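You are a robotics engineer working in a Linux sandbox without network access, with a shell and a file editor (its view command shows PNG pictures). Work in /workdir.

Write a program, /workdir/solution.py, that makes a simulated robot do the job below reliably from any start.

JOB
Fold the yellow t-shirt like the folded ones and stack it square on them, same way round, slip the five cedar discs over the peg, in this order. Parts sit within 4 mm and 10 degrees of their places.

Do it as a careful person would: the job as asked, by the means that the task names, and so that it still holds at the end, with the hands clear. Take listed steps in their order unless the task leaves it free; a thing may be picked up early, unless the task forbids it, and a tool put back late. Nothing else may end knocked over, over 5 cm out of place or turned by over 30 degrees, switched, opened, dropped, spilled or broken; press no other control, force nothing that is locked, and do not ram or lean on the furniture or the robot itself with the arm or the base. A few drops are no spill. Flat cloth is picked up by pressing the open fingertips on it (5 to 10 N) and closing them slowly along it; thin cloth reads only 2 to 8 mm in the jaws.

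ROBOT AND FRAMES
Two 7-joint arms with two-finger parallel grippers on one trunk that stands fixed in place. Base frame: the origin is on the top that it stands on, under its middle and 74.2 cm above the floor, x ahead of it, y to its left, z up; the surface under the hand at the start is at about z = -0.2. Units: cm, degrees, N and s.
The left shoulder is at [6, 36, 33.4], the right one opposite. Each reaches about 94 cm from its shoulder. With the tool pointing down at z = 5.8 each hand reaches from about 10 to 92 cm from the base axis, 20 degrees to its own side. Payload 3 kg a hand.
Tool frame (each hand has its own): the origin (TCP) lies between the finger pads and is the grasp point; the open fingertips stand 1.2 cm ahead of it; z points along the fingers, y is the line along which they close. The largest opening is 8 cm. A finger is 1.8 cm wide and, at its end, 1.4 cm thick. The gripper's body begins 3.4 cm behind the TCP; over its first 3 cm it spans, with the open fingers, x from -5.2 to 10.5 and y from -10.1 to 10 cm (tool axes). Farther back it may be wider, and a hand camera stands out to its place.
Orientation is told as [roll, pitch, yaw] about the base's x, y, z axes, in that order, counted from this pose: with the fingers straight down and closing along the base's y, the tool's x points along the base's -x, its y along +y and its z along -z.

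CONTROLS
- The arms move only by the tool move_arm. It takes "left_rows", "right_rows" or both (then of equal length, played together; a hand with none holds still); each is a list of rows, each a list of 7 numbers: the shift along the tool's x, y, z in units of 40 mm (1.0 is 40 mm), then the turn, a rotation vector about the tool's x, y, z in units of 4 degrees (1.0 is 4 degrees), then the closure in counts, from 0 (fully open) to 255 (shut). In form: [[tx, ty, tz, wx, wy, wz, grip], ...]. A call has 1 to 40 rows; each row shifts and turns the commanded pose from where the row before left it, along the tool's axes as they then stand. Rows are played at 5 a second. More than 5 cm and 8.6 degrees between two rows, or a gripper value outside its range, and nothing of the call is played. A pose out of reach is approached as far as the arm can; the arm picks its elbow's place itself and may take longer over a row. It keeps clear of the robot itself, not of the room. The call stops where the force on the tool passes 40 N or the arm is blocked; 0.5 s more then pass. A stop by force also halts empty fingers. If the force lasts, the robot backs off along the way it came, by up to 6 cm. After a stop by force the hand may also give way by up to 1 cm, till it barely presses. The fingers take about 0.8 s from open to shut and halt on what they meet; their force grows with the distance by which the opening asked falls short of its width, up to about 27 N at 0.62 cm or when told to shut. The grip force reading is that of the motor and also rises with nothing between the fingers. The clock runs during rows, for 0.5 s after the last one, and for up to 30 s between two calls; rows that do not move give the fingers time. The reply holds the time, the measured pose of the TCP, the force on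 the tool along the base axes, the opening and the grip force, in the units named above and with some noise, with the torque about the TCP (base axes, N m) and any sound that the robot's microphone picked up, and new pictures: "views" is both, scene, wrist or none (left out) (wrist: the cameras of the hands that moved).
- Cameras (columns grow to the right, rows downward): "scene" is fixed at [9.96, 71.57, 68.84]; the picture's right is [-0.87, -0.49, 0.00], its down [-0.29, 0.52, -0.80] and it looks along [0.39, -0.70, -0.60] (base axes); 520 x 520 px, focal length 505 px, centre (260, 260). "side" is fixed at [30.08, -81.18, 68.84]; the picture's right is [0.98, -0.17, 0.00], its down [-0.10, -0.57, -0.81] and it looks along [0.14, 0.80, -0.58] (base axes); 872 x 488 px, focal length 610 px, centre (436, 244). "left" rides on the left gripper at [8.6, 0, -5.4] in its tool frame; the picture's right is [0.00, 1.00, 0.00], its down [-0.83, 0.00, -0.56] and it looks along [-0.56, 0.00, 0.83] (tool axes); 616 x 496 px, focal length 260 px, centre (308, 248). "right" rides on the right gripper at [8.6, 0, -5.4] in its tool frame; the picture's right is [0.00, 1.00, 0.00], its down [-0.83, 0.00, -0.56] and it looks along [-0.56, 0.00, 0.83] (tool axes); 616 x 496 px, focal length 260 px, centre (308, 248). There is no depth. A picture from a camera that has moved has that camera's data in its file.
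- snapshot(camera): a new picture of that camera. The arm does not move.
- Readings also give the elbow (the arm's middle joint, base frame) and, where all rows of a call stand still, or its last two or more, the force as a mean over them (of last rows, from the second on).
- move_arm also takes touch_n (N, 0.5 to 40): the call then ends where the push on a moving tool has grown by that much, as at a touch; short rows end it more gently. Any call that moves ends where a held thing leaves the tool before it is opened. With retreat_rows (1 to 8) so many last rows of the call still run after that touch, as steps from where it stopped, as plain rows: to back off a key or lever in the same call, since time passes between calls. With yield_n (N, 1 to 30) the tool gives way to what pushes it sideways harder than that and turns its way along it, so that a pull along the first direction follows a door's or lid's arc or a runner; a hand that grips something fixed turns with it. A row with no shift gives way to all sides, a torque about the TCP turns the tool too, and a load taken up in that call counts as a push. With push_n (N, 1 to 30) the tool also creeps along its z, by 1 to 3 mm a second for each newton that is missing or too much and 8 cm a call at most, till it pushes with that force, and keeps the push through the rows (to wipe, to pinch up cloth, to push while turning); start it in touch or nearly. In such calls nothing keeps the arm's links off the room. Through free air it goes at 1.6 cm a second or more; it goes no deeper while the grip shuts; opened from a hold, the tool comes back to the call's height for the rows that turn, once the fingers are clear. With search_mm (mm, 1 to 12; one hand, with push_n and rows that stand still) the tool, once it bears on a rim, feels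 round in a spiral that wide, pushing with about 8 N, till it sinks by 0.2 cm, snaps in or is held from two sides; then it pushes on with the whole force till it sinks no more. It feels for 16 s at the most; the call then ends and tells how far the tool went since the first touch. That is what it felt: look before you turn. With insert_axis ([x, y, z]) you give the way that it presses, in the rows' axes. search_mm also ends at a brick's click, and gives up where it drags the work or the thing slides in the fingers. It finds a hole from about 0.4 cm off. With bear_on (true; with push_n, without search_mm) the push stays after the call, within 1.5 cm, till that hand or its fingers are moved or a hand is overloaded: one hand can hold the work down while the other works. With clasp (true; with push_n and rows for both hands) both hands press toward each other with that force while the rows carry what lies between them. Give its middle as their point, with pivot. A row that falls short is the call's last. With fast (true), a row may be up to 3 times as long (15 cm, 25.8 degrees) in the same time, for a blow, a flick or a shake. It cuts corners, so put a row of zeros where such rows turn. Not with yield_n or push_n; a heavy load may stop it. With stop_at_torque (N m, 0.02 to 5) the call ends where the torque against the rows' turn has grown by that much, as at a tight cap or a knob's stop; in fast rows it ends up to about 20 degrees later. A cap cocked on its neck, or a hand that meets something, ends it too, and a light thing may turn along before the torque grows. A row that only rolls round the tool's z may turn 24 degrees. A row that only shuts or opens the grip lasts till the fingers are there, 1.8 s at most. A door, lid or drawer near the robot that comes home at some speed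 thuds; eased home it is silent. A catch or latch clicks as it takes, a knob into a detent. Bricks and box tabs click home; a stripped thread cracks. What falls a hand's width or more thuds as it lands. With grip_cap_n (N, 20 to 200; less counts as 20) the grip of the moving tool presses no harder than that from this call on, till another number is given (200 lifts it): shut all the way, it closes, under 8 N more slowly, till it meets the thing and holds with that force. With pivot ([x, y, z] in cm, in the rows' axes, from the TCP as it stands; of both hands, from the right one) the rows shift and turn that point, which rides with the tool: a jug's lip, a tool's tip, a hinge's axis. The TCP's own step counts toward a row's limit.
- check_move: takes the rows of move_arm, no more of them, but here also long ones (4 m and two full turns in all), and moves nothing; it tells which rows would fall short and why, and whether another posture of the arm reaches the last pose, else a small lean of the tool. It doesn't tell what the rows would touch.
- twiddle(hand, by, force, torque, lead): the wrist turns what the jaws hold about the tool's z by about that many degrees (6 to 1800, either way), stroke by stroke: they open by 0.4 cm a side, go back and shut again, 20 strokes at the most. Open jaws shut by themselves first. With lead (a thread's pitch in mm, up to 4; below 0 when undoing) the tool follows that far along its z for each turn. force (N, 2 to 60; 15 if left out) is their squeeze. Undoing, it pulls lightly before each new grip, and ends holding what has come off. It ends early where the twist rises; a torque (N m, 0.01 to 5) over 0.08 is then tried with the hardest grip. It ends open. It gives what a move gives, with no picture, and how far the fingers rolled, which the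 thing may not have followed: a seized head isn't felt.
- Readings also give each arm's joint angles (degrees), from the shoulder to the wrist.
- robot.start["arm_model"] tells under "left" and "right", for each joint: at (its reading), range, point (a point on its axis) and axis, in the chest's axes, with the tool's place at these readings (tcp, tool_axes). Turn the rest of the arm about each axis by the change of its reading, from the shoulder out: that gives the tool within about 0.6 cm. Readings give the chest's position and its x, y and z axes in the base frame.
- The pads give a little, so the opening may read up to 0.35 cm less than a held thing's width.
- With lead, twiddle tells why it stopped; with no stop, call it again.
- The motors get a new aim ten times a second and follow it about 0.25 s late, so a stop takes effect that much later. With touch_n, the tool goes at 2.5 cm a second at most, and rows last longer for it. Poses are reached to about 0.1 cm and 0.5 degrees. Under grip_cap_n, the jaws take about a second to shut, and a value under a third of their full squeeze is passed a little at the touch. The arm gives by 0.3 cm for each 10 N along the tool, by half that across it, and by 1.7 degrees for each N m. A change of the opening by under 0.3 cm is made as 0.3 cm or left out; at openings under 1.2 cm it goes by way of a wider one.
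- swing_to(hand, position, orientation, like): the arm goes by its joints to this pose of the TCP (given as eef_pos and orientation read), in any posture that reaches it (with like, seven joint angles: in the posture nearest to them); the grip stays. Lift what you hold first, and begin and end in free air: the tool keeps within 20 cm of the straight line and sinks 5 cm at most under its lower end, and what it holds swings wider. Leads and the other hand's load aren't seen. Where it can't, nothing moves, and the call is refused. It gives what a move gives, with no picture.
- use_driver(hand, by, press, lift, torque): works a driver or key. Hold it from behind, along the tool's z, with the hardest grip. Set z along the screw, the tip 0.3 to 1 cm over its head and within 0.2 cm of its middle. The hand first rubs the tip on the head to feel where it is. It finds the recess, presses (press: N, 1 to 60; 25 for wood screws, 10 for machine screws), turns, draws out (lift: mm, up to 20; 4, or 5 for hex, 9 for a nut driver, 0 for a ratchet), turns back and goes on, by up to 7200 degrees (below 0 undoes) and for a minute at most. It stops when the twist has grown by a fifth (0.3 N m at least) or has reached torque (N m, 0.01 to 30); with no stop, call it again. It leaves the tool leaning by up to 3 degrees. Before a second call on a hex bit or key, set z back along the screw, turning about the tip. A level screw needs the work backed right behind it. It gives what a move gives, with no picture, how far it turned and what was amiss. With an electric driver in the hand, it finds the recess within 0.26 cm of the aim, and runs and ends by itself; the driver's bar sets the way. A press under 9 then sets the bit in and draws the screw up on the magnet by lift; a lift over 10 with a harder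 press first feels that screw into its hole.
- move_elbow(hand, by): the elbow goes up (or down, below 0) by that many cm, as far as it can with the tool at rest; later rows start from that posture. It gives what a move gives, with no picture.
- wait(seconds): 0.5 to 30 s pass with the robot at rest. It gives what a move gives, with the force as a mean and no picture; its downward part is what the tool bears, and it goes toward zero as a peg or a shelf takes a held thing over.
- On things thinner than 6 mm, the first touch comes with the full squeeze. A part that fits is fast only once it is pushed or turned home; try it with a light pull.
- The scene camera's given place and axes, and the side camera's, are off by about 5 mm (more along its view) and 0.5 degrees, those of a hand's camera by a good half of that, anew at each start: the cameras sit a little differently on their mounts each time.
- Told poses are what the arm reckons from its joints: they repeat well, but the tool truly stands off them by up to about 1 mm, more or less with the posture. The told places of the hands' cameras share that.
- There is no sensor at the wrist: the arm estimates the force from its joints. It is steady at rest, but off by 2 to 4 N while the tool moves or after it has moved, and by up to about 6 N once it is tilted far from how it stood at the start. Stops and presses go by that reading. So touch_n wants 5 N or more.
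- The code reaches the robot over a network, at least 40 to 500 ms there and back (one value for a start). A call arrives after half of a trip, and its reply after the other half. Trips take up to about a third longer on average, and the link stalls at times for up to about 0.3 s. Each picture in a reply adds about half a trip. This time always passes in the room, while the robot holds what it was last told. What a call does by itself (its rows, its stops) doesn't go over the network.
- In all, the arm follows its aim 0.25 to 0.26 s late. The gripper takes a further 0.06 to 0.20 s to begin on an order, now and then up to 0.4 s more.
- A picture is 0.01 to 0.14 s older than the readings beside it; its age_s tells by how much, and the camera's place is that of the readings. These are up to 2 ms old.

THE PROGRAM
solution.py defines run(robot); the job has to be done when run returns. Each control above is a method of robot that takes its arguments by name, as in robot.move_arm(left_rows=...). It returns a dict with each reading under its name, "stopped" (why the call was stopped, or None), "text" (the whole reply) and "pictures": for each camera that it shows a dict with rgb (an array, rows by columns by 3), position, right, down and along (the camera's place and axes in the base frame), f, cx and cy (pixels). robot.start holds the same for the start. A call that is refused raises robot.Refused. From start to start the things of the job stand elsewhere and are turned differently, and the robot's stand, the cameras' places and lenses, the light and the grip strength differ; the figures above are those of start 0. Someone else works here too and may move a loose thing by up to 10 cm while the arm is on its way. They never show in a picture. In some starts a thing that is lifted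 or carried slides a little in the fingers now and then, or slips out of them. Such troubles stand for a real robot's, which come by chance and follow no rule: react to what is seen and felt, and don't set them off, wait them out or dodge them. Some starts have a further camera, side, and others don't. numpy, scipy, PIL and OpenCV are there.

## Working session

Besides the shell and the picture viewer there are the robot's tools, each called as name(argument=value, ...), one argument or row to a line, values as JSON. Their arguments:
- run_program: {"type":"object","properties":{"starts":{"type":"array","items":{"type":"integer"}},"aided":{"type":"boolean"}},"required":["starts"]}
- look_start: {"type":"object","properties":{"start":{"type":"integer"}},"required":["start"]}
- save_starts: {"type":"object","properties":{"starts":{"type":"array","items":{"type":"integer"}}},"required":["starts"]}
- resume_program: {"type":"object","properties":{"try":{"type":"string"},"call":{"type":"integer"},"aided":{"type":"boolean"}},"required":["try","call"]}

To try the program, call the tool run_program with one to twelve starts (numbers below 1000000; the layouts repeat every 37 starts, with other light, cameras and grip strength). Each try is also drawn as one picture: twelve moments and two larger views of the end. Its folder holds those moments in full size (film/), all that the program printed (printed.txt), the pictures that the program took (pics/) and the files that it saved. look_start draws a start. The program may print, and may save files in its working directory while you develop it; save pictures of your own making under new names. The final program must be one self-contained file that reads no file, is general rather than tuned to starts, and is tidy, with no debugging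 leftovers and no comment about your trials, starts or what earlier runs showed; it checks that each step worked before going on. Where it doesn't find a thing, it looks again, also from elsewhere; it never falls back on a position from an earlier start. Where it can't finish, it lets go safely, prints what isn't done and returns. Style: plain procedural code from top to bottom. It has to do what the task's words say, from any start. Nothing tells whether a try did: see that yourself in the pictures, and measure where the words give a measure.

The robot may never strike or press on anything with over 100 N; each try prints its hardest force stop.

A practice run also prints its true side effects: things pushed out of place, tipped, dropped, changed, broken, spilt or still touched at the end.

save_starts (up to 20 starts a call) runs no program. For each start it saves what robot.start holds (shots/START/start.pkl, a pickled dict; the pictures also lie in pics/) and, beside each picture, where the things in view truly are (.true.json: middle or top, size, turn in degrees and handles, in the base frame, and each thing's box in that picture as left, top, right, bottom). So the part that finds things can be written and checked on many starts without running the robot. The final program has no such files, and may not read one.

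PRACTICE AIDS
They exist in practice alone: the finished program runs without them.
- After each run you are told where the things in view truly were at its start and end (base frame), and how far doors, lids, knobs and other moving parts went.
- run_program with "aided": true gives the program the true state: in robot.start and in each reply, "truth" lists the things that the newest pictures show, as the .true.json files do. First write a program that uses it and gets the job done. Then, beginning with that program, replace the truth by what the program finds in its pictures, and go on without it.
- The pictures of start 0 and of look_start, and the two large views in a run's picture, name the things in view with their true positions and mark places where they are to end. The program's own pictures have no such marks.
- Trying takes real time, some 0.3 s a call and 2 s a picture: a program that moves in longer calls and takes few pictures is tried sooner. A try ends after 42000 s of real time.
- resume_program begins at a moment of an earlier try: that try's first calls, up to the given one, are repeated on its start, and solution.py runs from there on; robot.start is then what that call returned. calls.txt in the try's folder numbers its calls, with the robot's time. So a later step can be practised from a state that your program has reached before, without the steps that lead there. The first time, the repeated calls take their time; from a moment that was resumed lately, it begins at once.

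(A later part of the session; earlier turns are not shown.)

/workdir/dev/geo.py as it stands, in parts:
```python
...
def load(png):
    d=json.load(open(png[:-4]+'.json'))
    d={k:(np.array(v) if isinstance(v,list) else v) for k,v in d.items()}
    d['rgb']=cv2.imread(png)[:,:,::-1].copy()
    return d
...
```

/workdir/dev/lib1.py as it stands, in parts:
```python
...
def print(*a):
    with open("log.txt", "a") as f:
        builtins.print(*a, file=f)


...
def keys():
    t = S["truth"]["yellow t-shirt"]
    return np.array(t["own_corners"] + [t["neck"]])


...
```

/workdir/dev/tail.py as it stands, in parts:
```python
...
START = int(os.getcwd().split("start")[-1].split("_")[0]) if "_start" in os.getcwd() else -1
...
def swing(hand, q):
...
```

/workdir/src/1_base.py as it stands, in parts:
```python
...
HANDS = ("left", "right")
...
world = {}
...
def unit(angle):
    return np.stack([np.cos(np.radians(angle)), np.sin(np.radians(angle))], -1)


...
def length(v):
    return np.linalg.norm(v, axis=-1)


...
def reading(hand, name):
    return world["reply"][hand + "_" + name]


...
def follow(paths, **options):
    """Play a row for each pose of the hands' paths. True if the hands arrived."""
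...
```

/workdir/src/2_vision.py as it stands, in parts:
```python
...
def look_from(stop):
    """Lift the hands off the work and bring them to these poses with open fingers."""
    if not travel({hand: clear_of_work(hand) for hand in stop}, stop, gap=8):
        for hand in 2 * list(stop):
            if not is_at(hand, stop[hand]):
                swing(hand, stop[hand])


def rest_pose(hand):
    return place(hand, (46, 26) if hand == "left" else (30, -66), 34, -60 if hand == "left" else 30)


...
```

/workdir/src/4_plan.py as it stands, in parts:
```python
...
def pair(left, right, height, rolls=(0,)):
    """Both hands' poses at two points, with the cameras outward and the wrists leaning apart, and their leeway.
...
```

View /workdir/view/a.jpg

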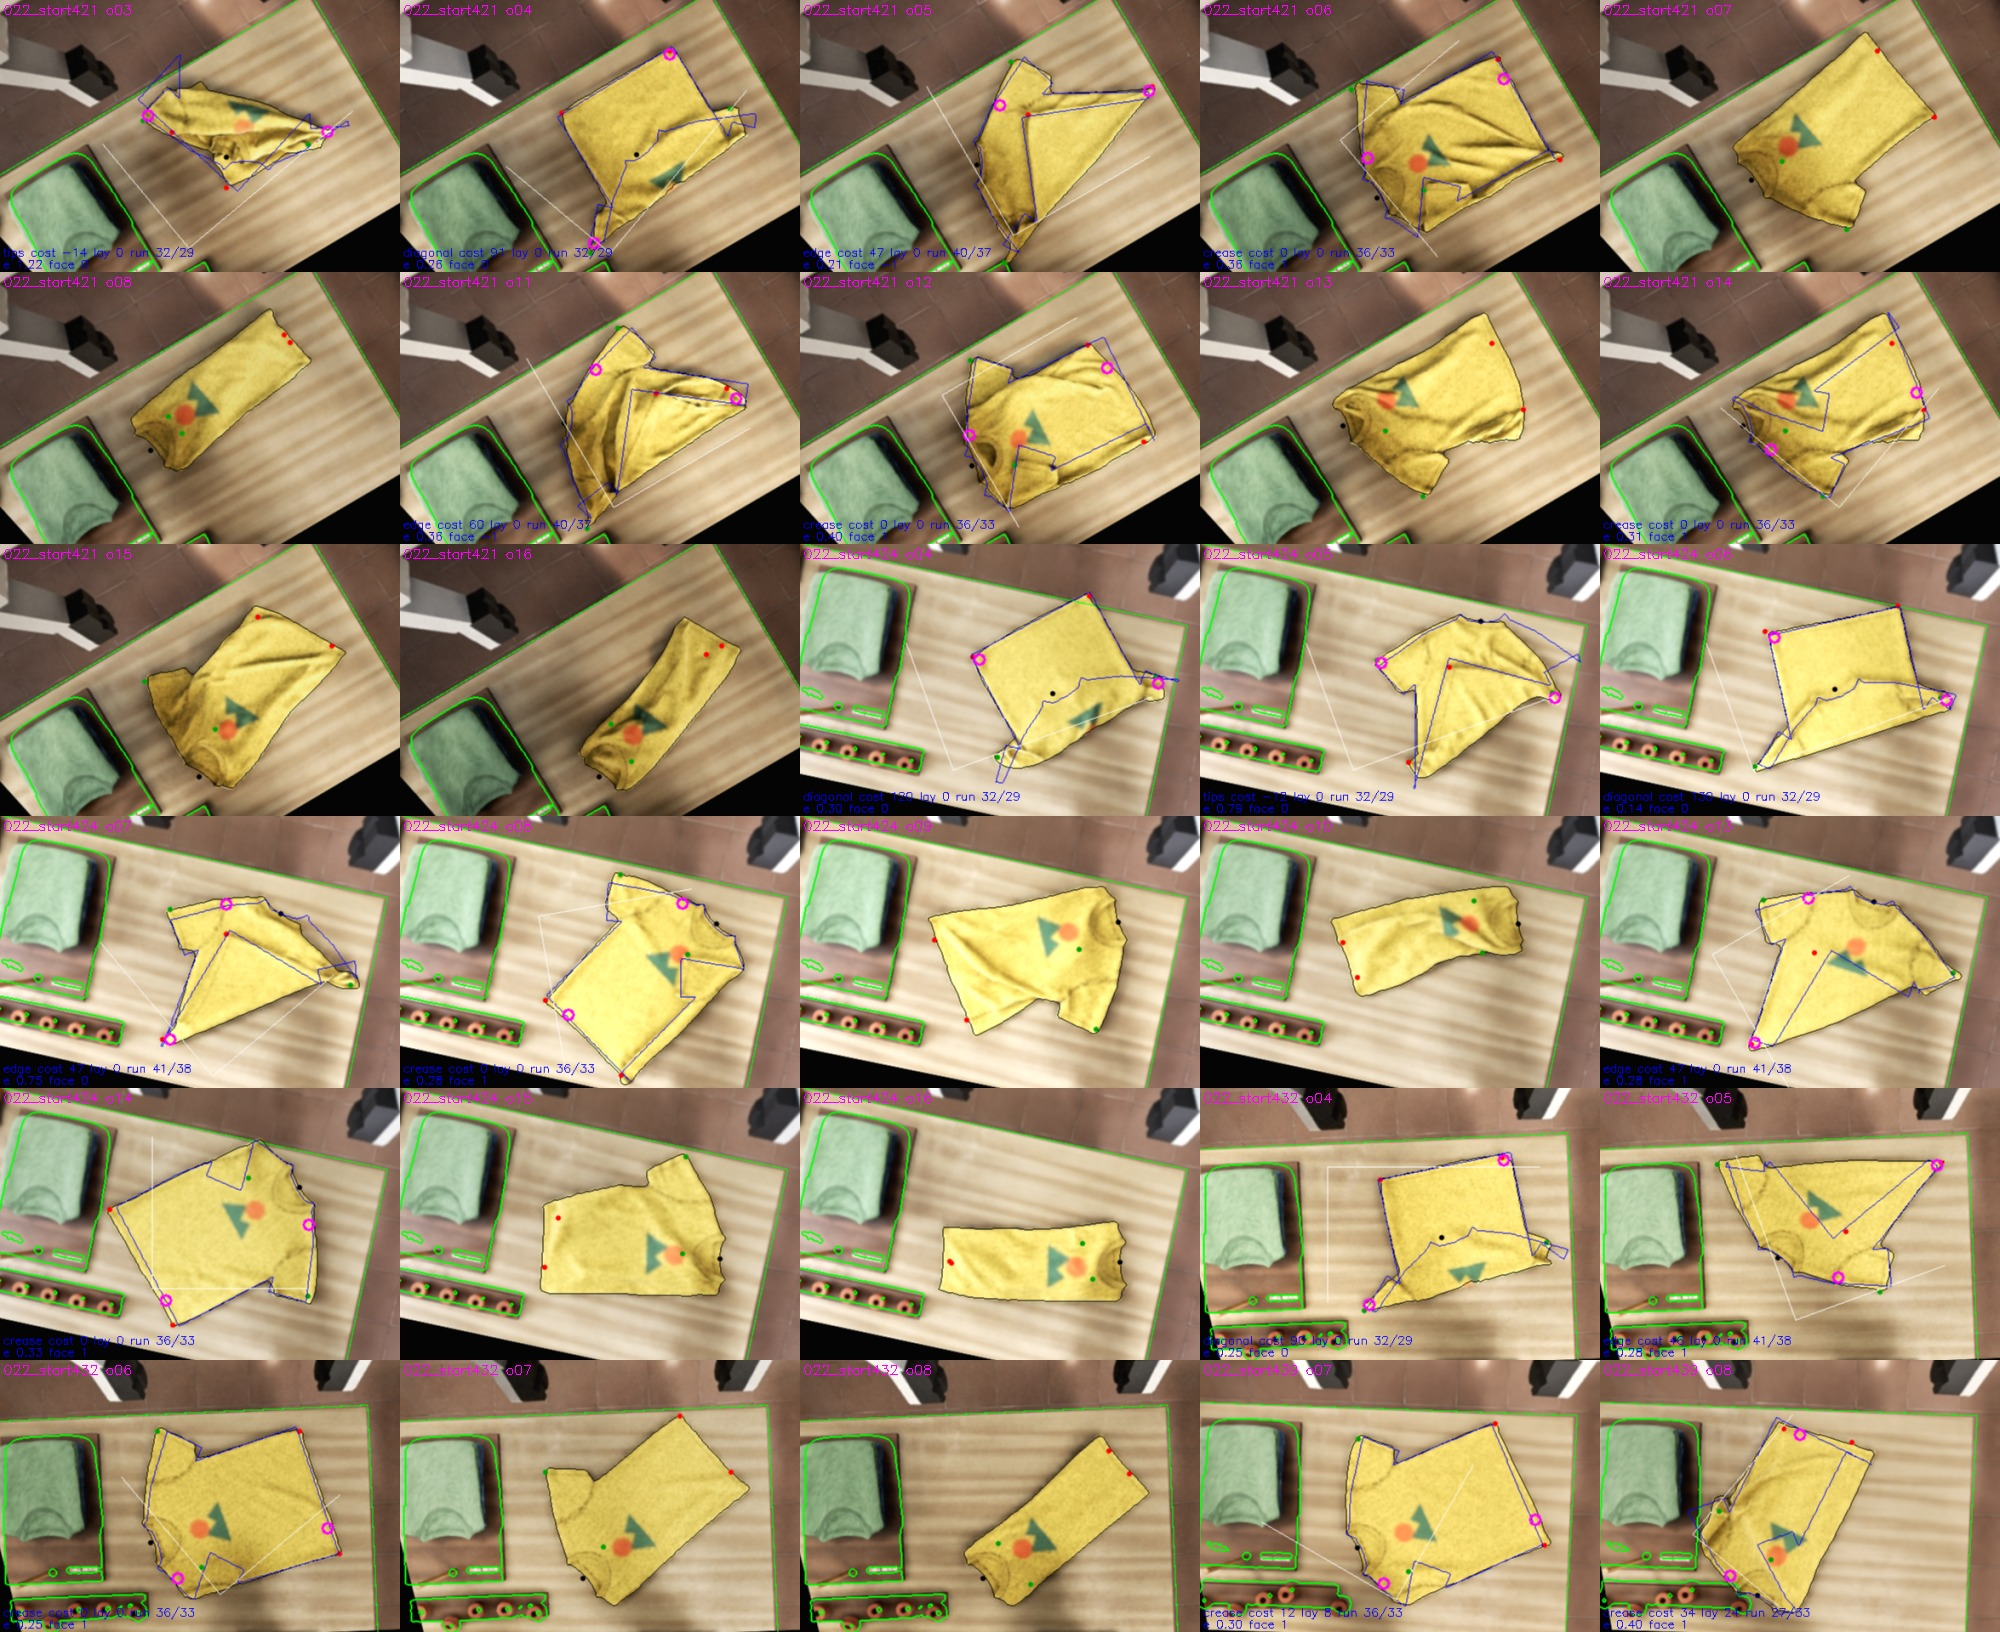

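View /workdir/view/b.jpg

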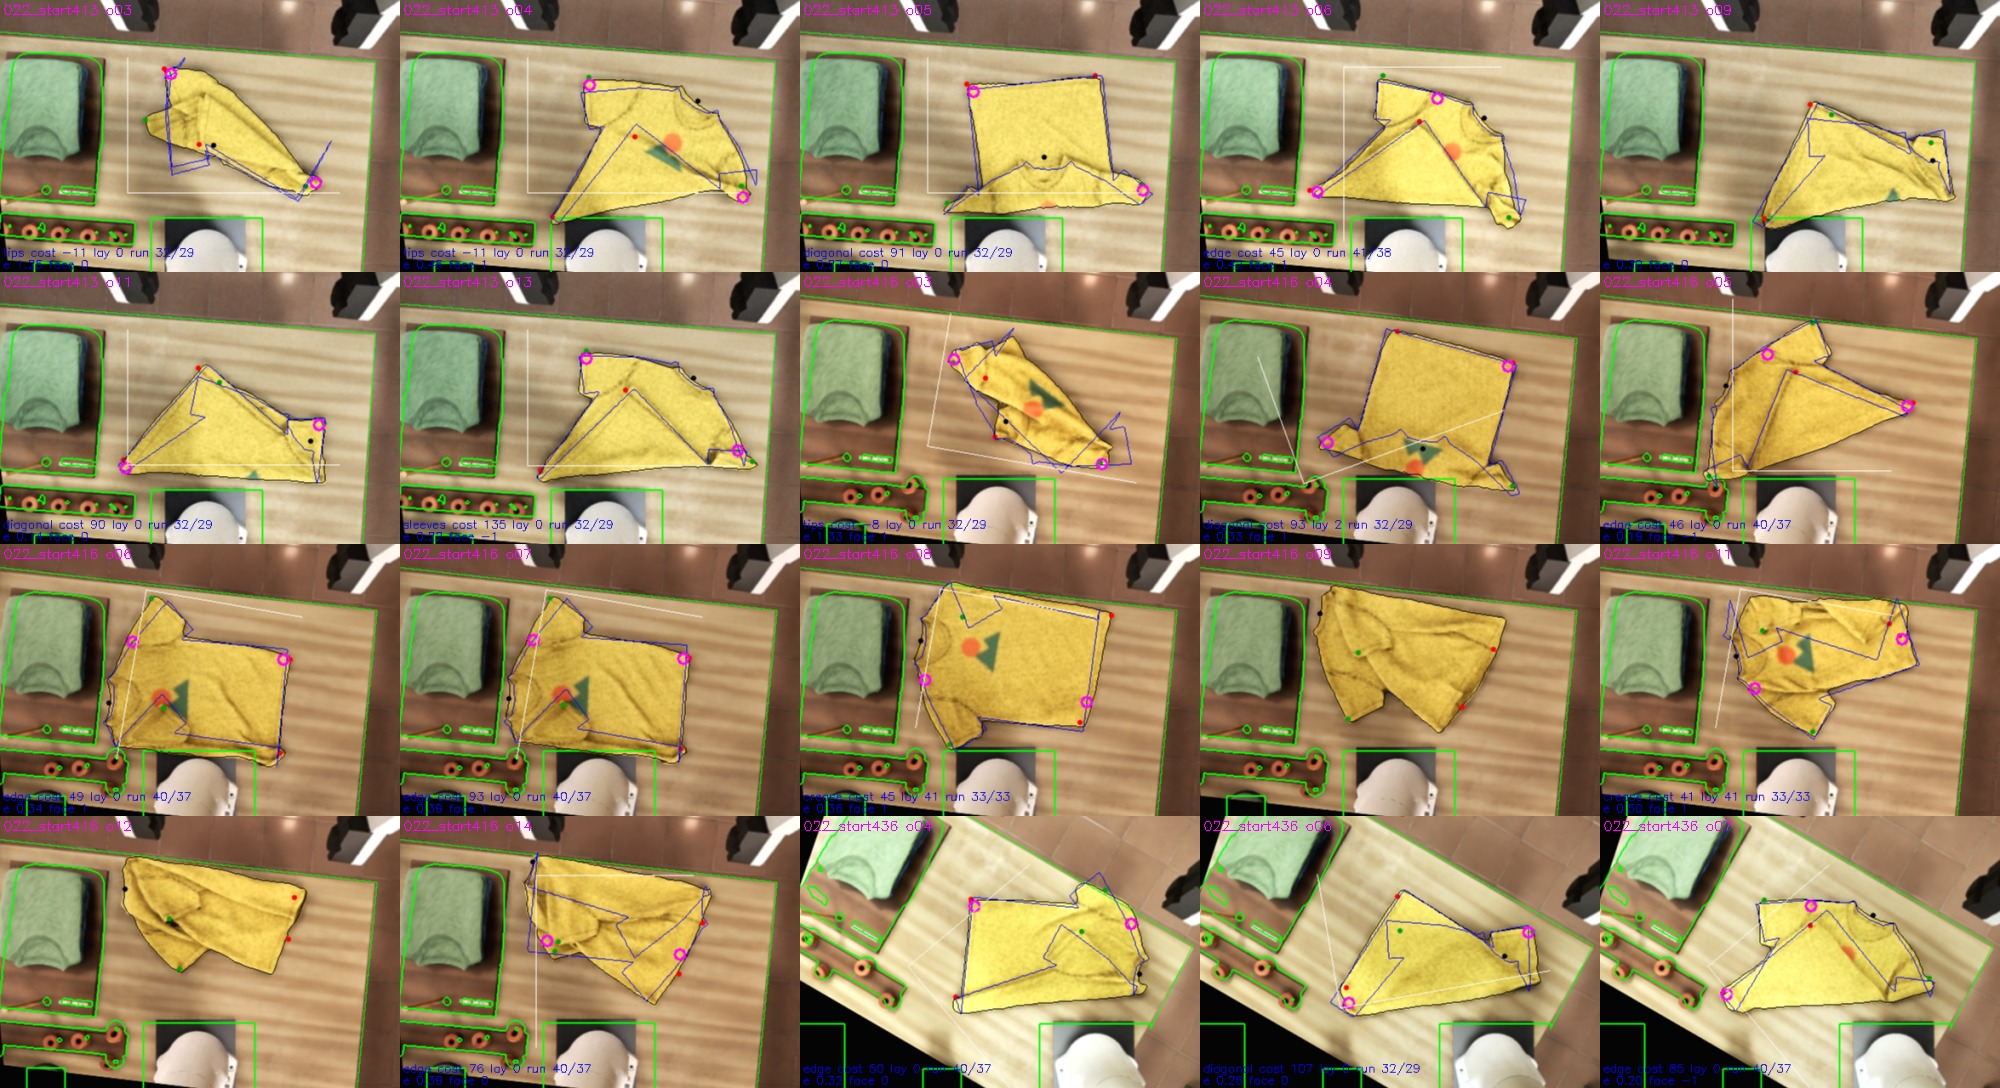

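```bash
cd /workdir; cat dev/mk.sh; cat dev/ed.py; cat > dev/r5.py <<'EOF'


def run(robot):
    world.update(robot=robot, reply=robot.start, gap=dict.fromkeys(HANDS, 3), table_z=0.0, obstacles={})
    rng = np.random.default_rng(START)
    data = []
    def joints():
        return {h: list(reading(h, "joint angles")) for h in HANDS}
    def note(kind, before, **k):
        data.append(dict(kind=kind, before=before, after=joints(), text=world["reply"]["text"], stopped=world["reply"]["stopped"],
                         pose={h: pose(h) for h in HANDS}, elbow={h: reading(h, "elbow") for h in HANDS}, t=world["reply"]["time"], **k))
    def reset():
        look_from({h: rest_pose(h) for h in HANDS})
        for h in HANDS:
            b = joints(); swing(h, rest_pose(h)); note("swing", b, hand=h)
    t0 = time.time()
    while time.time() - t0 < 900:
        reset()
        for leg in range(4):
            while True:
                c, line, w = rng.uniform((15, -50), (70, 25)), rng.uniform(-20, 200), rng.choice([12, 12, 38, 38, 50])
                z = rng.choice([14, 14, 20, 38])
                roll = rng.choice([0, 18, -18]) * unit(line + 90)
                stop, room = pair(c + w / 2 * unit(line), c - w / 2 * unit(line), z, [roll])
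                if room > -2:
                    break
            ways = {h: np.array([pose(h), stop[h]]) for h in HANDS}
            n = int(max(max(length((w[1] - w[0])[:3]) / 4.4, length((w[1] - w[0])[3:]) / 7.6) for w in ways.values())) + 1
            paths = {h: np.linspace(w[0], w[1], n + 1)[1:] for h, w in ways.items()}
            size = rng.choice([2, 5, 10])
            for i in range(0, n, size):
                b = joints()
                part = {h: p[i:i + size] for h, p in paths.items()}
                ok = follow(part)
                note("move", b, path=part)
                if not ok:
                    break
            if rng.random() < 0.2:
                h, by = str(rng.choice(HANDS)), float(rng.choice([20, -6, -3, 2]))
                b = joints(); world["reply"] = robot.move_elbow(hand=h, by=by); note("elbow", b, hand=h, by=by)
        pickle.dump(data, open("data.pkl", "wb"))
    print(len(data))
EOF
dev/mk.sh dev/r5.py; python -c "
import pickle;import numpy as np
AM=pickle.load(open('/workdir/shots/0/start.pkl','rb'))['arm_model']
for h in AM:
    print(h)
    for k,v in AM[h].items(): print(' ',k,np.round(v,2).tolist() if not isinstance(v,str) else v)
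"
```

```text
#!/bin/sh
# usage: mk.sh [extra files]   (dev build);  mk.sh final
cd /workdir
if [ "$1" = final ]; then cat src/*.py > solution.py; else cat src/*.py dev/tail.py "$@" > solution.py; fi
python3 -c "import ast;ast.parse(open('solution.py').read())" && wc -l solution.py
import glob
def rep(old,new,n=1):
    hits=[f for f in glob.glob('/workdir/src/*.py')+['/workdir/dev/tail.py'] if old in open(f).read()]
    assert hits,('NOT FOUND',old[:80])
    tot=sum(open(f).read().count(old) for f in hits); assert n is None or tot==n,('COUNT',tot,old[:80])
    for f in hits:
        s=open(f).read(); open(f,'w').write(s.replace(old,new))
def fn(name,new):
    "replace a whole top-level function"
    for f in glob.glob('/workdir/src/*.py'):
        s=open(f).read(); i=s.find('\ndef %s('%name)
        if i>=0:
            j=s.find('\n\n\n',i+1); j=len(s)-1 if j<0 else j
            open(f,'w').write(s[:i+1]+new.strip('\n')+s[j:] if new else s[:i-2]+s[j:]); return
    raise Exception('no fn '+name)
1488 solution.py
left
  at [9.06, 1.67, 5.67, 120.36, -0.2, 57.99, 14.81]
  range [[-164.0, 164.0], [-99.0, 99.0], [-164.0, 164.0], [6.0, 174.0], [-164.0, 164.0], [-33.0, 179.0], [-209.0, 119.0]]
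  point [[6.0, 36.0, 0.0], [6.0, 36.0, 0.0], [6.91, 35.85, 31.59], [14.89, 33.76, 31.35], [50.59, 24.33, 17.98], [50.59, 24.33, 17.98], [59.1, 22.08, 7.28]]
  axis [[0.0, 0.0, -1.0], [0.16, 0.99, 0.0], [-0.03, 0.0, -1.0], [0.25, 0.97, -0.0], [-0.82, 0.22, 0.53], [0.26, 0.97, 0.0], [0.0, -0.0, 1.0]]Traceback (most recent call last):
  File "<string>", line 6, in <module>
    for k,v in AM[h].items(): print(' ',k,np.round(v,2).tolist() if not isinstance(v,str) else v)
                                          ~~~~~~~~^^^^^
    return _wrapfunc(a, 'round', decimals=decimals, out=out)
    return _wrapit(obj, method, *args, **kwds)
    result = getattr(arr, method)(*args, **kwds)
numpy._core._exceptions._UFuncOutputCastingError: Cannot cast ufunc 'multiply' output from dtype('float64') to dtype('bool') with casting rule 'same_kind'
```

run_program(
  starts=[0,7,25,33],
  aided=true,
)

```text
start 0: the program ran to its end; ended at 1370 s after 757 calls; force stops 5, the hardest at 68 N; side effects: none; picture: runs/023_start0/film.png
truly, at the start (base frame, cm): yellow t-shirt middle [60.0, -36.0, 2.8], its own corners (two of the hem, then the upper outer ends) [[56.8, -37.1, 0.6], [59.3, -37.8, -0.1], [65.7, -44.7, -0.1], [57.5, -26.0, -0.1]], the middle of its top edge [64.4, -34.4, 0.0], 21% lying open; cedar disc middle [30.3, -2.8, 1.2], turned 84.0 degrees; cedar disc middle [28.7, 7.2, 1.4], turned 96.0 degrees; cedar disc middle [28.0, 13.8, 1.4], turned 96.0 degrees; cedar disc middle [27.4, 20.4, 1.4], turned 96.0 degrees; cedar disc middle [22.7, 29.6, 1.1], turned 67.0 degrees; folded green t-shirt middle [55.0, 21.5, 3.7], turned 97.0 degrees; folded blue t-shirt middle [55.0, 22.4, 1.6], turned 94.0 degrees; washing board middle [50.8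, 21.6, 4.6], turned 96.0 degrees; orange towel middle [59.0, 49.4, 2.3], its own corners [[58.5, 57.5, 0.3], [49.4, 46.6, 1.3], [68.5, 45.3, 0.1], [55.1, 55.1, 5.1]], 24% lying open; cedar board middle [28.0, 13.8, 0.2], turned 96.0 degrees
truly, at the end (base frame, cm): yellow t-shirt middle [60.0, -36.0, 2.8], its own corners (two of the hem, then the upper outer ends) [[56.8, -37.1, 0.6], [59.3, -37.8, -0.1], [65.7, -44.7, -0.1], [57.5, -26.0, -0.1]], the middle of its top edge [64.4, -34.4, 0.0], 21% lying open; cedar disc middle [30.3, -2.8, 1.2], turned 84.0 degrees; cedar disc middle [28.7, 7.2, 1.4], turned 96.0 degrees; cedar disc middle [28.0, 13.8, 1.4], turned 96.0 degrees; cedar disc middle [27.4, 20.4, 1.4], turned 96.0 degrees; cedar disc middle [22.7, 29.6, 1.1], turned 67.0 degrees; folded green t-shirt middle [55.0, 21.5, 3.7], turned 97.0 degrees; folded blue t-shirt middle [55.0, 22.4, 1.6], turned 94.0 degrees; washing board middle [50.8, 21.6, 4.6], turned 96.0 degrees; cedar board middle [28.0, 13.8, 0.2], turned 96.0 degrees; orange towel middle [59.0, 49.4, 2.3], its own corners [[58.5, 57.5, 0.3], [49.4, 46.6, 1.3], [68.5, 45.3, 0.1], [55.1, 55.1, 5.1]], 24% lying open
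695

start 7: the program ran to its end; ended at 1307 s after 768 calls; force stops 6, the hardest at 55 N; side effects: none; picture: runs/023_start7/film.png
truly, at the start (base frame, cm): yellow t-shirt middle [51.5, -28.5, 3.0], its own corners (two of the hem, then the upper outer ends) [[48.6, -30.3, 0.7], [51.2, -30.4, 0.0], [58.9, -35.8, 0.0], [46.8, -19.3, 0.1]], the middle of its top edge [55.4, -26.0, 0.1], 22% lying open; cedar disc middle [24.1, 9.0, 1.5], turned -98.0 degrees; cedar disc middle [24.1, 14.4, 1.5], turned 87.0 degrees; cedar disc middle [24.9, 19.6, 1.5], turned -101.0 degrees; cedar disc middle [24.9, 27.6, 1.5], turned 87.0 degrees; cedar disc middle [26.9, 33.3, 1.5], turned 163.0 degrees; orange towel middle [60.6, 51.5, 2.4], its own corners [[61.4, 59.5, 0.4], [50.7, 50.1, 1.4], [69.3, 46.0, 0.2], [57.6, 57.7, 5.3]], 24% lying open; folded green t-shirt middle [52.3, 24.5, 3.8], turned 88.0 degrees; folded blue t-shirt middle [52.4, 25.4, 1.7], turned 86.0 degrees; washing board middle [48.3, 25.2, 4.7], turned 87.0 degrees
truly, at the end (base frame, cm): yellow t-shirt middle [51.5, -28.5, 3.0], its own corners (two of the hem, then the upper outer ends) [[48.6, -30.3, 0.7], [51.2, -30.4, 0.0], [58.9, -35.8, 0.0], [46.8, -19.3, 0.1]], the middle of its top edge [55.4, -26.0, 0.1], 22% lying open; cedar disc middle [24.1, 9.0, 1.5], turned -98.0 degrees; cedar disc middle [24.1, 14.4, 1.5], turned 87.0 degrees; cedar disc middle [24.9, 19.6, 1.5], turned -101.0 degrees; cedar disc middle [24.9, 27.6, 1.5], turned 87.0 degrees; cedar disc middle [26.9, 33.3, 1.5], turned 163.0 degrees; folded green t-shirt middle [52.3, 24.5, 3.8], turned 88.0 degrees; folded blue t-shirt middle [52.4, 25.4, 1.7], turned 86.0 degrees; cedar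 board middle [24.5, 21.0, 0.3], turned 87.0 degrees; washing board middle [48.3, 25.2, 4.7], turned 87.0 degrees
675

start 25: the program ran to its end; ended at 1323 s after 743 calls; force stops 3, the hardest at 58 N; side effects: none; picture: runs/023_start25/film.png
truly, at the start (base frame, cm): yellow t-shirt middle [52.3, -33.7, 2.5], its own corners (two of the hem, then the upper outer ends) [[49.7, -35.9, 0.3], [52.4, -35.6, -0.4], [60.8, -39.7, -0.5], [46.3, -25.3, -0.4]], the middle of its top edge [55.8, -30.6, -0.4], 21% lying open; cedar disc middle [21.9, -1.6, 1.0], turned 113.0 degrees; cedar disc middle [22.9, 5.2, 1.0], turned 92.0 degrees; cedar disc middle [22.6, 11.8, 1.0], turned 92.0 degrees; cedar disc middle [19.1, 18.1, 0.9], turned -18.0 degrees; cedar disc middle [22.1, 25.0, 1.0], turned 92.0 degrees; folded green t-shirt middle [50.0, 17.9, 3.3], turned 93.0 degrees; folded blue t-shirt middle [50.0, 18.7, 1.2], turned 91.0 degrees; washing board middle [45.9, 18.2, 4.2], turned 92.0 degrees; orange towel middle [55.7, 45.5, 1.9], its own corners [[55.7, 53.5, -0.1], [46.0, 43.2, 0.9], [64.9, 40.8, -0.3], [52.1, 51.4, 4.8]], 24% lying open
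truly, at the end (base frame, cm): yellow t-shirt middle [52.3, -33.7, 2.5], its own corners (two of the hem, then the upper outer ends) [[49.7, -35.9, 0.3], [52.4, -35.6, -0.4], [60.8, -39.7, -0.5], [46.3, -25.3, -0.4]], the middle of its top edge [55.8, -30.6, -0.4], 21% lying open; cedar disc middle [21.9, -1.6, 1.0], turned 113.0 degrees; cedar disc middle [22.9, 5.2, 1.0], turned 92.0 degrees; cedar disc middle [22.6, 11.8, 1.0], turned 92.0 degrees; cedar disc middle [19.1, 18.1, 0.9], turned -18.0 degrees; cedar disc middle [22.1, 25.0, 1.0], turned 92.0 degrees; folded green t-shirt middle [50.0, 17.9, 3.3], turned 93.0 degrees; folded blue t-shirt middle [50.0, 18.7, 1.2], turned 91.0 degrees; washing board middle [45.9, 18.2, 4.2], turned 92.0 degrees; cedar board middle [22.6, 11.8, -0.2], turned 92.0 degrees
668

start 33: the program ran to its end; ended at 1321 s after 761 calls; force stops 6, the hardest at 54 N; side effects: none; picture: runs/023_start33/film.png
truly, at the start (base frame, cm): yellow t-shirt middle [58.4, -26.4, 2.5], its own corners (two of the hem, then the upper outer ends) [[55.3, -27.6, 0.3], [57.8, -28.2, -0.4], [64.5, -34.8, -0.4], [55.4, -16.4, -0.4]], the middle of its top edge [62.7, -24.5, -0.4], 21% lying open; cedar disc middle [29.1, 6.8, 1.1], turned 94.0 degrees; cedar disc middle [25.1, 13.3, 0.8], turned 57.0 degrees; cedar disc middle [26.6, 22.5, 1.1], turned 117.0 degrees; cedar disc middle [25.3, 29.4, 1.1], turned 72.0 degrees; cedar disc middle [28.3, 35.7, 1.1], turned 11.0 degrees; folded green t-shirt middle [55.5, 26.7, 3.4], turned 95.0 degrees; folded blue t-shirt middle [55.5, 27.6, 1.3], turned 92.0 degrees; washing board middle [51.4, 27.0, 4.3], turned 94.0 degrees; cedar board middle [28.3,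 19.9, -0.1], turned 94.0 degrees; orange towel middle [60.5, 54.5, 1.9], its own corners [[60.3, 62.5, -0.1], [50.8, 52.0, 0.9], [69.8, 50.0, -0.3], [56.7, 60.3, 4.8]], 24% lying open
truly, at the end (base frame, cm): yellow t-shirt middle [58.4, -26.4, 2.5], its own corners (two of the hem, then the upper outer ends) [[55.3, -27.6, 0.3], [57.8, -28.2, -0.4], [64.5, -34.8, -0.4], [55.4, -16.4, -0.4]], the middle of its top edge [62.7, -24.5, -0.4], 21% lying open; cedar disc middle [29.1, 6.8, 1.1], turned 94.0 degrees; cedar disc middle [25.1, 13.3, 0.8], turned 57.0 degrees; cedar disc middle [26.6, 22.5, 1.1], turned 117.0 degrees; cedar disc middle [25.3, 29.4, 1.1], turned 72.0 degrees; cedar disc middle [28.3, 35.7, 1.1], turned 11.0 degrees; folded green t-shirt middle [55.5, 26.7, 3.4], turned 95.0 degrees
685
```

```bash
cd /workdir; cat > dev/arm.py <<'EOF'
import pickle,glob,numpy as np
from scipy.spatial.transform import Rotation as Ro
AM=pickle.load(open('/workdir/shots/0/start.pkl','rb'))['arm_model']
DH=[(0,33.3,0),(0,0,-90),(0,31.6,90),(8.25,0,90),(-8.25,38.4,-90),(0,0,90),(8.8,0,90)]
BASE={'left':np.array([6,36,.1]),'right':np.array([6,-36,.1])}
def to_q(h,j):
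    j=np.asarray(j,float); s=-1 if h=='left' else 1
    return np.array([s*j[0],j[1],s*j[2],-j[3],s*j[4],180-j[5],s*j[6]])
def frames(h,q):
    T=np.eye(4); T[:3,3]=BASE[h]; out=[]
    for (a,d,al),t in zip(DH,np.radians(q)):
        ca,sa=np.cos(np.radians(al)),np.sin(np.radians(al)); c,s=np.cos(t),np.sin(t)
        T=T@np.array([[c,-s,0,a],[s*ca,c*ca,-sa,-d*sa],[s*sa,c*sa,ca,d*ca],[0,0,0,1]]); out.append(T)
    E=np.diag([-1.,-1,1,1]); E[2,3]=20.7; out.append(T@E)
    return np.array(out)
def jac(F):
    z=F[:7,:3,2]; return np.vstack([np.cross(z,F[7,:3,3]-F[:7,:3,3]).T/100,z.T])
def swivel(h,q):
    F=frames(h,q); w=F[5,:3,3]-F[0,:3,3]; w/=np.linalg.norm(w); up=np.array([0,0,1.])-w*w[2]; up/=np.linalg.norm(up)
    e=F[3,:3,3]-F[0,:3,3]; return np.degrees(np.arctan2(e@np.cross(up,w),e@up))
def data():
    return [d for f in sorted(glob.glob('/workdir/runs/023_*/data.pkl')) for d in pickle.load(open(f,'rb'))]
EOF
cd dev; python -c "
from arm import *
import collections,re
print({k:v for k,v in AM['right'].items() if k in('range','axis','at')}, AM['right'].keys())
D=data()
e=[frames(h,to_q(h,d['after'][h]))[7][:3,3]-d['pose'][h][:3] for d in D[::10] for h in BASE]
print(np.mean(e,0),np.std(e,0))
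print(frames('right',to_q('right',AM['right']['at']))[7].round(2))
c=collections.Counter(m for d in D for m in re.findall(r'(left|right) hand out of reach.*?\(row \d+: ([^;(]*)',d['text']))
for k,v in c.most_common(): print(v,k)
print(collections.Counter(d['stopped'] for d in D))
for d in D[:70]:
    print(d['kind'][:2],d.get('by',len(d['path']['left']) if 'path' in d else ''),*[(np.round(d['pose'][h]).astype(int).tolist(),np.round(to_q(h,d['after'][h])).astype(int).tolist(),round(swivel(h,to_q(h,d['after'][h])))) for h in ['right']], 'X' if 'out of reach' in d['text'] else '')
"
```

```text
{'at': [13.78, 16.31, 3.84, 97.16, -1.2, 66.55, 18.0], 'range': [[-164.0, 164.0], [-99.0, 99.0], [-164.0, 164.0], [6.0, 174.0], [-164.0, 164.0], [-33.0, 179.0], [-209.0, 119.0]], 'axis': [[0.0, 0.0, 1.0], [-0.2382, 0.9712, 0.0], [0.2728, 0.0669, 0.9597], [-0.3001, 0.9537, 0.0188], [0.8729, 0.2825, -0.3978], [-0.308, 0.9514, -0.0004], [0.0003, -0.0003, -1.0]]} dict_keys(['at', 'range', 'point', 'axis', 'slides', 'tcp', 'tool_axes'])
[-1.68166392e-03 -5.06088645e-05 -2.36440940e-03] [0.02964673 0.03601744 0.03286319]
[[ -1.     0.     0.    67.24]
 [  0.     1.    -0.   -17.07]
 [ -0.    -0.    -1.    33.02]
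 [  0.     0.     0.     1.  ]]
79 ('left', 'the arm would meet the other arm')
42 ('right', "the arm would meet the robot's body")
28 ('right', 'the arm would meet the other arm')
13 ('left', "the arm would meet the robot's body")
8 ('right', 'joint 2, 4 at its end ')
3 ('right', 'joint 4 at its end ')
2 ('right', 'joint 1 at its end ')
2 ('left', 'joint 1 at its end ')
1 ('left', 'joint 2, 4 at its end ')
1 ('left', 'joint 4 at its end ')
1 ('left', "the arm can't take that pose from this posture")
1 ('left', 'the arm is stretched')
1 ('left', 'joint 1, 7 at its end ')
1 ('right', 'joint 3, 4 at its end ')
1 ('right', 'joint 1, 2 at its end ')
1 ('right', 'joint 7 at its end ')
Counter({None: 2694, 'stopped in row 2 (left hand): the arm was blocked (arm near the other arm); the commanded pose is now the measured one': 3, 'stopped in row 6 (left hand): the arm was blocked (arm near the other arm); the commanded pose is now the measured one': 2, 'stopped in row 1 (left hand): the arm was blocked (arm near the other arm); the commanded pose is now the measured one': 2, 'stopped in row 2 (left hand): the force on the tool passed its limit at 43 N (the readings are from after the stop) (hand on the other arm); the commanded pose is now the measured one': 1, 'stopped in row 5 (right hand): the force on the tool passed its limit at 57 N (the readings are from after the stop) (hand on the other arm); the commanded pose is now the measured one': 1, 'stopped in row 5 (left hand): the force on the tool passed its limit at 52 N (the readings are from after the stop) (hand on the other arm); the commanded pose is now the measured one': 1, 'stopped in row 2 (left hand): the force on the tool passed its limit at 54 N (the readings are from after the stop) (hand on the other arm); the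 commanded pose is now the measured one': 1, 'stopped in row 5 (left hand): the force on the tool passed its limit at 68 N (the readings are from after the stop) (hand on the other arm); the commanded pose is now the measured one': 1, 'stopped in row 1 (left hand): the arm was blocked (hand on the other arm); the commanded pose is now the measured one': 1, 'stopped in row 8 (left hand): the arm was blocked (arm near the other arm); the commanded pose is now the measured one': 1, 'stopped in row 3 (left hand): the arm was blocked (arm near the other arm); the commanded pose is now the measured one': 1, 'stopped in row 2 (left hand): the force on the tool passed its limit at 58 N (the readings are from after the stop) (hand on the other arm); the commanded pose is now the measured one': 1, 'stopped in row 5 (left hand): the arm was blocked (arm near the other arm); the commanded pose is now the measured one': 1, 'stopped in row 2 (right hand): the force on the tool passed its limit at 45 N (the readings are from after the stop) (hand on the other arm); the commanded pose is now the measured one': 1, 'stopped in row 6 (left hand): the force on the tool passed its limit at 40 N (the readings are from after the stop) (hand on the other arm); the commanded pose is now the measured one': 1, 'stopped in row 2 (left hand): the force on the tool passed its limit at 47 N (the readings are from after the stop) (hand on the other arm); the commanded pose is now the measured one': 1, 'stopped in row 4 (left hand): the force on the tool passed its limit at 42 N (the readings are from after the stop) (hand on the other arm); the commanded pose is now the measured one': 1, 'stopped in row 9 (left hand): the arm was blocked (arm near the other arm); the commanded pose is now the measured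 one': 1, 'stopped in row 4 (left hand): the arm was blocked (arm near the other arm); the commanded pose is now the measured one': 1, 'stopped in row 2 (right hand): the force on the tool passed its limit at 40 N (the readings are from after the stop) (hand on the other arm); the commanded pose is now the measured one': 1, 'stopped in row 3 (left hand): the force on the tool passed its limit at 54 N (the readings are from after the stop) (hand on the other arm); the commanded pose is now the measured one': 1, 'stopped in row 8 (right hand): the force on the tool passed its limit at 54 N (the readings are from after the stop) (hand on the other arm); the commanded pose is now the measured one': 1, 'stopped in row 2 (right hand): the force on the tool passed its limit at 47 N (the readings are from after the stop) (hand on the other arm); the commanded pose is now the measured one': 1, 'stopped in row 2 (left hand): the force on the tool passed its limit at 45 N (the readings are from after the stop) (hand on the other arm); the commanded pose is now the measured one': 1, 'stopped in row 4 (left hand): the force on the tool passed its limit at 40 N (the readings are from after the stop) (hand on the other arm); the commanded pose is now the measured one': 1})
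sw  ([30, -66, 34, 30, 0, 0], [-14, -35, -34, -146, -20, 114, -64], -23) 
sw  ([30, -66, 34, 30, 0, 0], [-51, -29, 0, -147, 0, 117, -81], 0) 
mo 5 ([46, -53, 30, 63, -3, -4], [-31, -18, 7, -144, 9, 126, -92], 2) 
mo 5 ([62, -39, 26, 95, -7, -8], [-19, 5, 14, -126, 11, 136, -108], -1) 
mo 5 ([78, -26, 22, 128, -10, -12], [-12, 35, 22, -92, -1, 136, -122], -12) 
mo 2 ([84, -20, 20, 140, -12, -14], [-6, 50, 23, -71, -7, 132, -129], -17) 
mo 10 ([76, -15, 34, 185, 1, -16], [-12, 37, 37, -74, -6, 109, -166], -22) X
mo 5 ([60, -15, 21, 179, 8, 5], [-10, 21, 34, -111, -15, 119, -148], -12) 
mo 3 ([51, -15, 14, 175, 11, 17], [-3, 20, 32, -123, -23, 120, -131], -11) 
mo 2 ([48, -14, 17, 161, 7, 15], [-3, 11, 33, -131, -18, 125, -118], -6) 
mo 2 ([46, -14, 20, 147, 2, 12], [-2, 0, 34, -139, -12, 130, -107], 0) 
mo 2 ([43, -13, 23, 133, -2, 9], [-1, -10, 34, -145, -4, 133, -97], 6) 
mo 2 ([41, -13, 25, 118, -7, 6], [10, -19, 27, -150, -1, 135, -82], 9) 
mo 2 ([38, -12, 28, 104, -11, 4], [11, -28, 29, -154, 5, 135, -70], 15) 
mo 2 ([36, -12, 31, 90, -15, 1], [13, -38, 30, -158, 11, 134, -57], 21) 
mo 2 ([33, -11, 34, 76, -20, -2], [15, -48, 32, -160, 16, 132, -44], 29) 
mo 2 ([31, -11, 37, 62, -24, -4], [16, -57, 34, -161, 21, 130, -30], 39) 
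mo 1 ([29, -10, 38, 54, -26, -6], [16, -63, 36, -162, 24, 128, -24], 45) 
sw  ([30, -66, 34, 30, 0, 0], [-19, -34, -30, -146, -18, 115, -66], -20) 
sw  ([30, -66, 34, 30, 0, 0], [-51, -29, 0, -147, 0, 117, -81], 0) 
mo 2 ([35, -64, 32, 45, 2, 2], [-46, -24, 2, -146, -2, 122, -88], 1) 
mo 2 ([40, -63, 30, 60, 3, 3], [-41, -18, 4, -144, -4, 125, -95], 1) 
mo 2 ([44, -61, 27, 74, 5, 4], [-37, -10, 6, -139, -7, 127, -102], 1) 
mo 2 ([49, -59, 25, 89, 6, 6], [-34, -2, 8, -133, -10, 128, -109], 0) 
mo 2 ([54, -58, 23, 104, 8, 8], [-32, 6, 10, -126, -14, 127, -116], -1) 
mo 2 ([59, -56, 21, 119, 10, 9], [-29, 16, 12, -117, -18, 124, -125], -3) 
mo 2 ([64, -54, 18, 134, 11, 11], [-29, 25, 16, -107, -24, 120, -134], -7) 
mo 2 ([68, -53, 16, 148, 13, 13], [-26, 35, 18, -94, -27, 114, -144], -10) 
mo 2 ([73, -51, 14, 163, 15, 14], [-22, 47, 18, -78, -30, 106, -157], -13) 
mo 2 ([76, -43, 14, 169, 10, 7], [-21, 47, 24, -78, -26, 111, -160], -17) 
mo 2 ([78, -35, 14, 175, 4, -1], [-20, 50, 29, -76, -23, 116, -163], -22) 
mo 2 ([81, -26, 14, 181, -1, -8], [-16, 54, 33, -72, -21, 122, -166], -26) 
mo 2 ([83, -18, 14, 187, -6, -16], [-12, 60, 37, -67, -20, 128, -170], -31) 
mo 1 ([85, -14, 14, 190, -9, -20], [-21, 82, 73, -58, -62, 118, -159], -72) X
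mo 5 ([79, -9, 21, 158, -2, -21], [-22, 73, 74, -67, -53, 112, -121], -67) 
mo 5 ([74, -4, 28, 126, 6, -21], [-20, 66, 75, -68, -42, 104, -85], -64) 
mo 5 ([69, 1, 35, 94, 11, -22], [-17, 59, 76, -67, -33, 98, -48], -60) 
mo 2 ([67, 2, 38, 81, 15, -22], [-14, 57, 75, -64, -28, 93, -35], -59) 
mo 10 ([71, -21, 25, 125, 18, -1], [-28, 60, 70, -70, -45, 82, -90], -57) 
mo 4 ([73, -31, 20, 141, 19, 8], [-31, 63, 66, -69, -54, 80, -112], -56) 
el 20.0 ([73, -31, 20, 141, 19, 8], [-11, 46, 26, -71, -22, 92, -125], -19) X
sw  ([30, -66, 34, 30, 0, 0], [-51, -29, 0, -146, 0, 117, -81], 0) 
sw  ([30, -66, 34, 30, 0, 0], [-51, -29, 0, -147, 0, 117, -81], 0) 
mo 2 ([32, -58, 32, 26, -1, -1], [-46, -39, 5, -156, 5, 118, -71], 4) 
mo 2 ([33, -50, 31, 22, -3, -3], [-41, -46, 12, -162, 14, 117, -60], 11) 
mo 2 ([35, -41, 29, 18, -4, -4], [-33, -51, 20, -167, 23, 118, -48], 20) 
mo 2 ([36, -33, 27, 14, -5, -5], [-25, -51, 30, -168, 34, 122, -36], 28) 
mo 2 ([38, -25, 25, 10, -6, -6], [-20, -46, 41, -165, 43, 128, -23], 32) 
mo 2 ([39, -17, 24, 5, -8, -8], [-19, -37, 53, -160, 49, 136, -11], 31) 
mo 2 ([41, -9, 22, 2, -9, -8], [-27, -28, 69, -152, 49, 144, 2], 27) 
mo 2 ([42, 0, 20, -2, -10, -10], [-46, -23, 94, -142, 47, 150, 14], 23) 
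mo 2 ([44, 8, 18, -7, -12, -11], [-64, -31, 114, -129, 54, 149, 19], 28) 
mo 2 ([45, 16, 17, -11, -13, -12], [-72, -43, 122, -113, 58, 145, 28], 35) 
mo 2 ([47, 24, 15, -15, -14, -14], [-78, -54, 126, -96, 59, 142, 38], 41) 
mo 1 ([48, 28, 14, -17, -15, -15], [-82, -60, 127, -86, 59, 139, 44], 44) 
mo 2 ([48, 23, 16, -2, -11, -13], [-81, -51, 127, -97, 55, 138, 26], 38) 
mo 2 ([48, 18, 18, 12, -8, -11], [-80, -43, 125, -105, 51, 137, 9], 34) 
mo 2 ([48, 12, 20, 27, -5, -9], [-78, -35, 123, -112, 45, 135, -7], 29) X
mo 2 ([48, 10, 21, 32, -4, -8], [-78, -32, 121, -114, 42, 133, -11], 27) X
mo 2 ([42, 13, 25, 23, -3, -1], [-65, -32, 112, -112, 34, 123, 10], 30) 
mo 2 ([36, 16, 29, 13, -1, 5], [-58, -32, 108, -105, 29, 110, 28], 32) 
mo 2 ([30, 19, 34, 4, 0, 12], [-55, -36, 107, -95, 27, 95, 44], 37) 
mo 2 ([24, 21, 38, -5, 2, 18], [-58, -40, 109, -80, 28, 78, 58], 42) 
mo 2 ([27, 19, 36, 9, 3, 14], [-54, -32, 108, -91, 24, 88, 42], 34) 
mo 2 ([29, 16, 35, 23, 4, 10], [-51, -25, 107, -101, 22, 97, 27], 26) 
mo 2 ([32, 13, 33, 37, 4, 7], [-49, -18, 105, -109, 18, 105, 12], 20) 
mo 2 ([34, 10, 32, 51, 5, 3], [-48, -12, 103, -116, 14, 112, -3], 12) 
mo 2 ([37, 8, 30, 66, 7, -1], [-50, -5, 102, -121, 12, 118, -20], 5) X
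mo 2 ([38, 6, 29, 73, 7, -3], [-50, 0, 100, -124, 7, 122, -26], 0) X
sw  ([30, -66, 34, 30, 0, 0], [-146, 80, 122, -140, -59, 78, -30], -85) 
```

```bash
cd /workdir/dev; cat > tik.py <<'EOF'
from arm import *
D=data()
DOWN=np.diag([-1.,1,-1])
def axes(q): return (Ro.from_rotvec([-q[5],q[4],0],degrees=True)*Ro.from_rotvec([0,0,q[3]],degrees=True)).as_matrix()@DOWN
def step(h,q,p,R,W=np.ones(7)):
    for it in range(4):
        F=frames(h,q); J=jac(F)
        e=np.r_[(p-F[7,:3,3])/100,Ro.from_matrix(R@F[7,:3,:3].T).as_rotvec()]
        q=q+np.degrees(W*(np.linalg.pinv(J*W)@e))
    return q
rows=[]
for d in D:
    if d['kind']!='move' or 'out of reach' in d['text'] or d['stopped']: continue
    for h in BASE:
        q0=q=to_q(h,d['before'][h]); q1=to_q(h,d['after'][h])
        for p in d['path'][h]: q=step(h,q,p[:3],axes(p))
        n=np.linalg.svd(jac(frames(h,q)))[2][-1]; n=n*np.sign(n[2])
        qm=(q0+q1)/2; nm=np.linalg.svd(jac(frames(h,qm)))[2][-1]; nm=nm*np.sign(nm@n)
        rows.append((h,len(d['path'][h]),(q1-q)@n,qm,nm,np.linalg.norm(q1-q0),q1-q0))
pickle.dump(rows,open('/tmp/rows.pkl','wb'))
for k in (2,5,10):
    r=np.array([x[2] for x in rows if x[1]==k]); print(k,len(r),np.percentile(abs(r),[25,50,75,90,95,99]).round(2))
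for h in BASE:
    R=[x for x in rows if x[0]==h and abs(x[3][6]+45)<110]
    A=np.array([np.r_[x[4]*x[3],x[4]]*x[1] for x in R]); y=np.array([x[2] for x in R])
    w=np.ones(len(y))
    for it in range(20):
        c=np.linalg.lstsq(A*w[:,None],y*w,rcond=None)[0]; r=y-A@c; w=1/np.sqrt(.3+abs(r)**2)
    print(h,c[:7].round(4),c[7:].round(3),np.percentile(abs(r),[25,50,75,90,95]).round(2))
EOF
python tik.py
```

```text
2 2482 [ 0.14  0.41  0.97  1.78  4.79 39.25]
5 804 [ 0.25  0.67  1.64  3.9  12.92 72.99]
10 282 [ 0.53  1.4   2.93  7.61 33.34 87.4 ]
left [-0.0024  0.0048 -0.0077 -0.0305  0.0092  0.0011 -0.0033] [-0.096  0.045 -0.156 -6.549 -0.132  0.228 -0.227] [0.06 0.18 0.62 2.37 5.2 ]
right [-0.0035 -0.0037 -0.0018 -0.0471 -0.0042 -0.0025 -0.0029] [-0.078  0.011 -0.244 -6.064 -0.647 -0.339 -0.926] [ 0.23  0.66  1.42  3.93 10.1 ]
```

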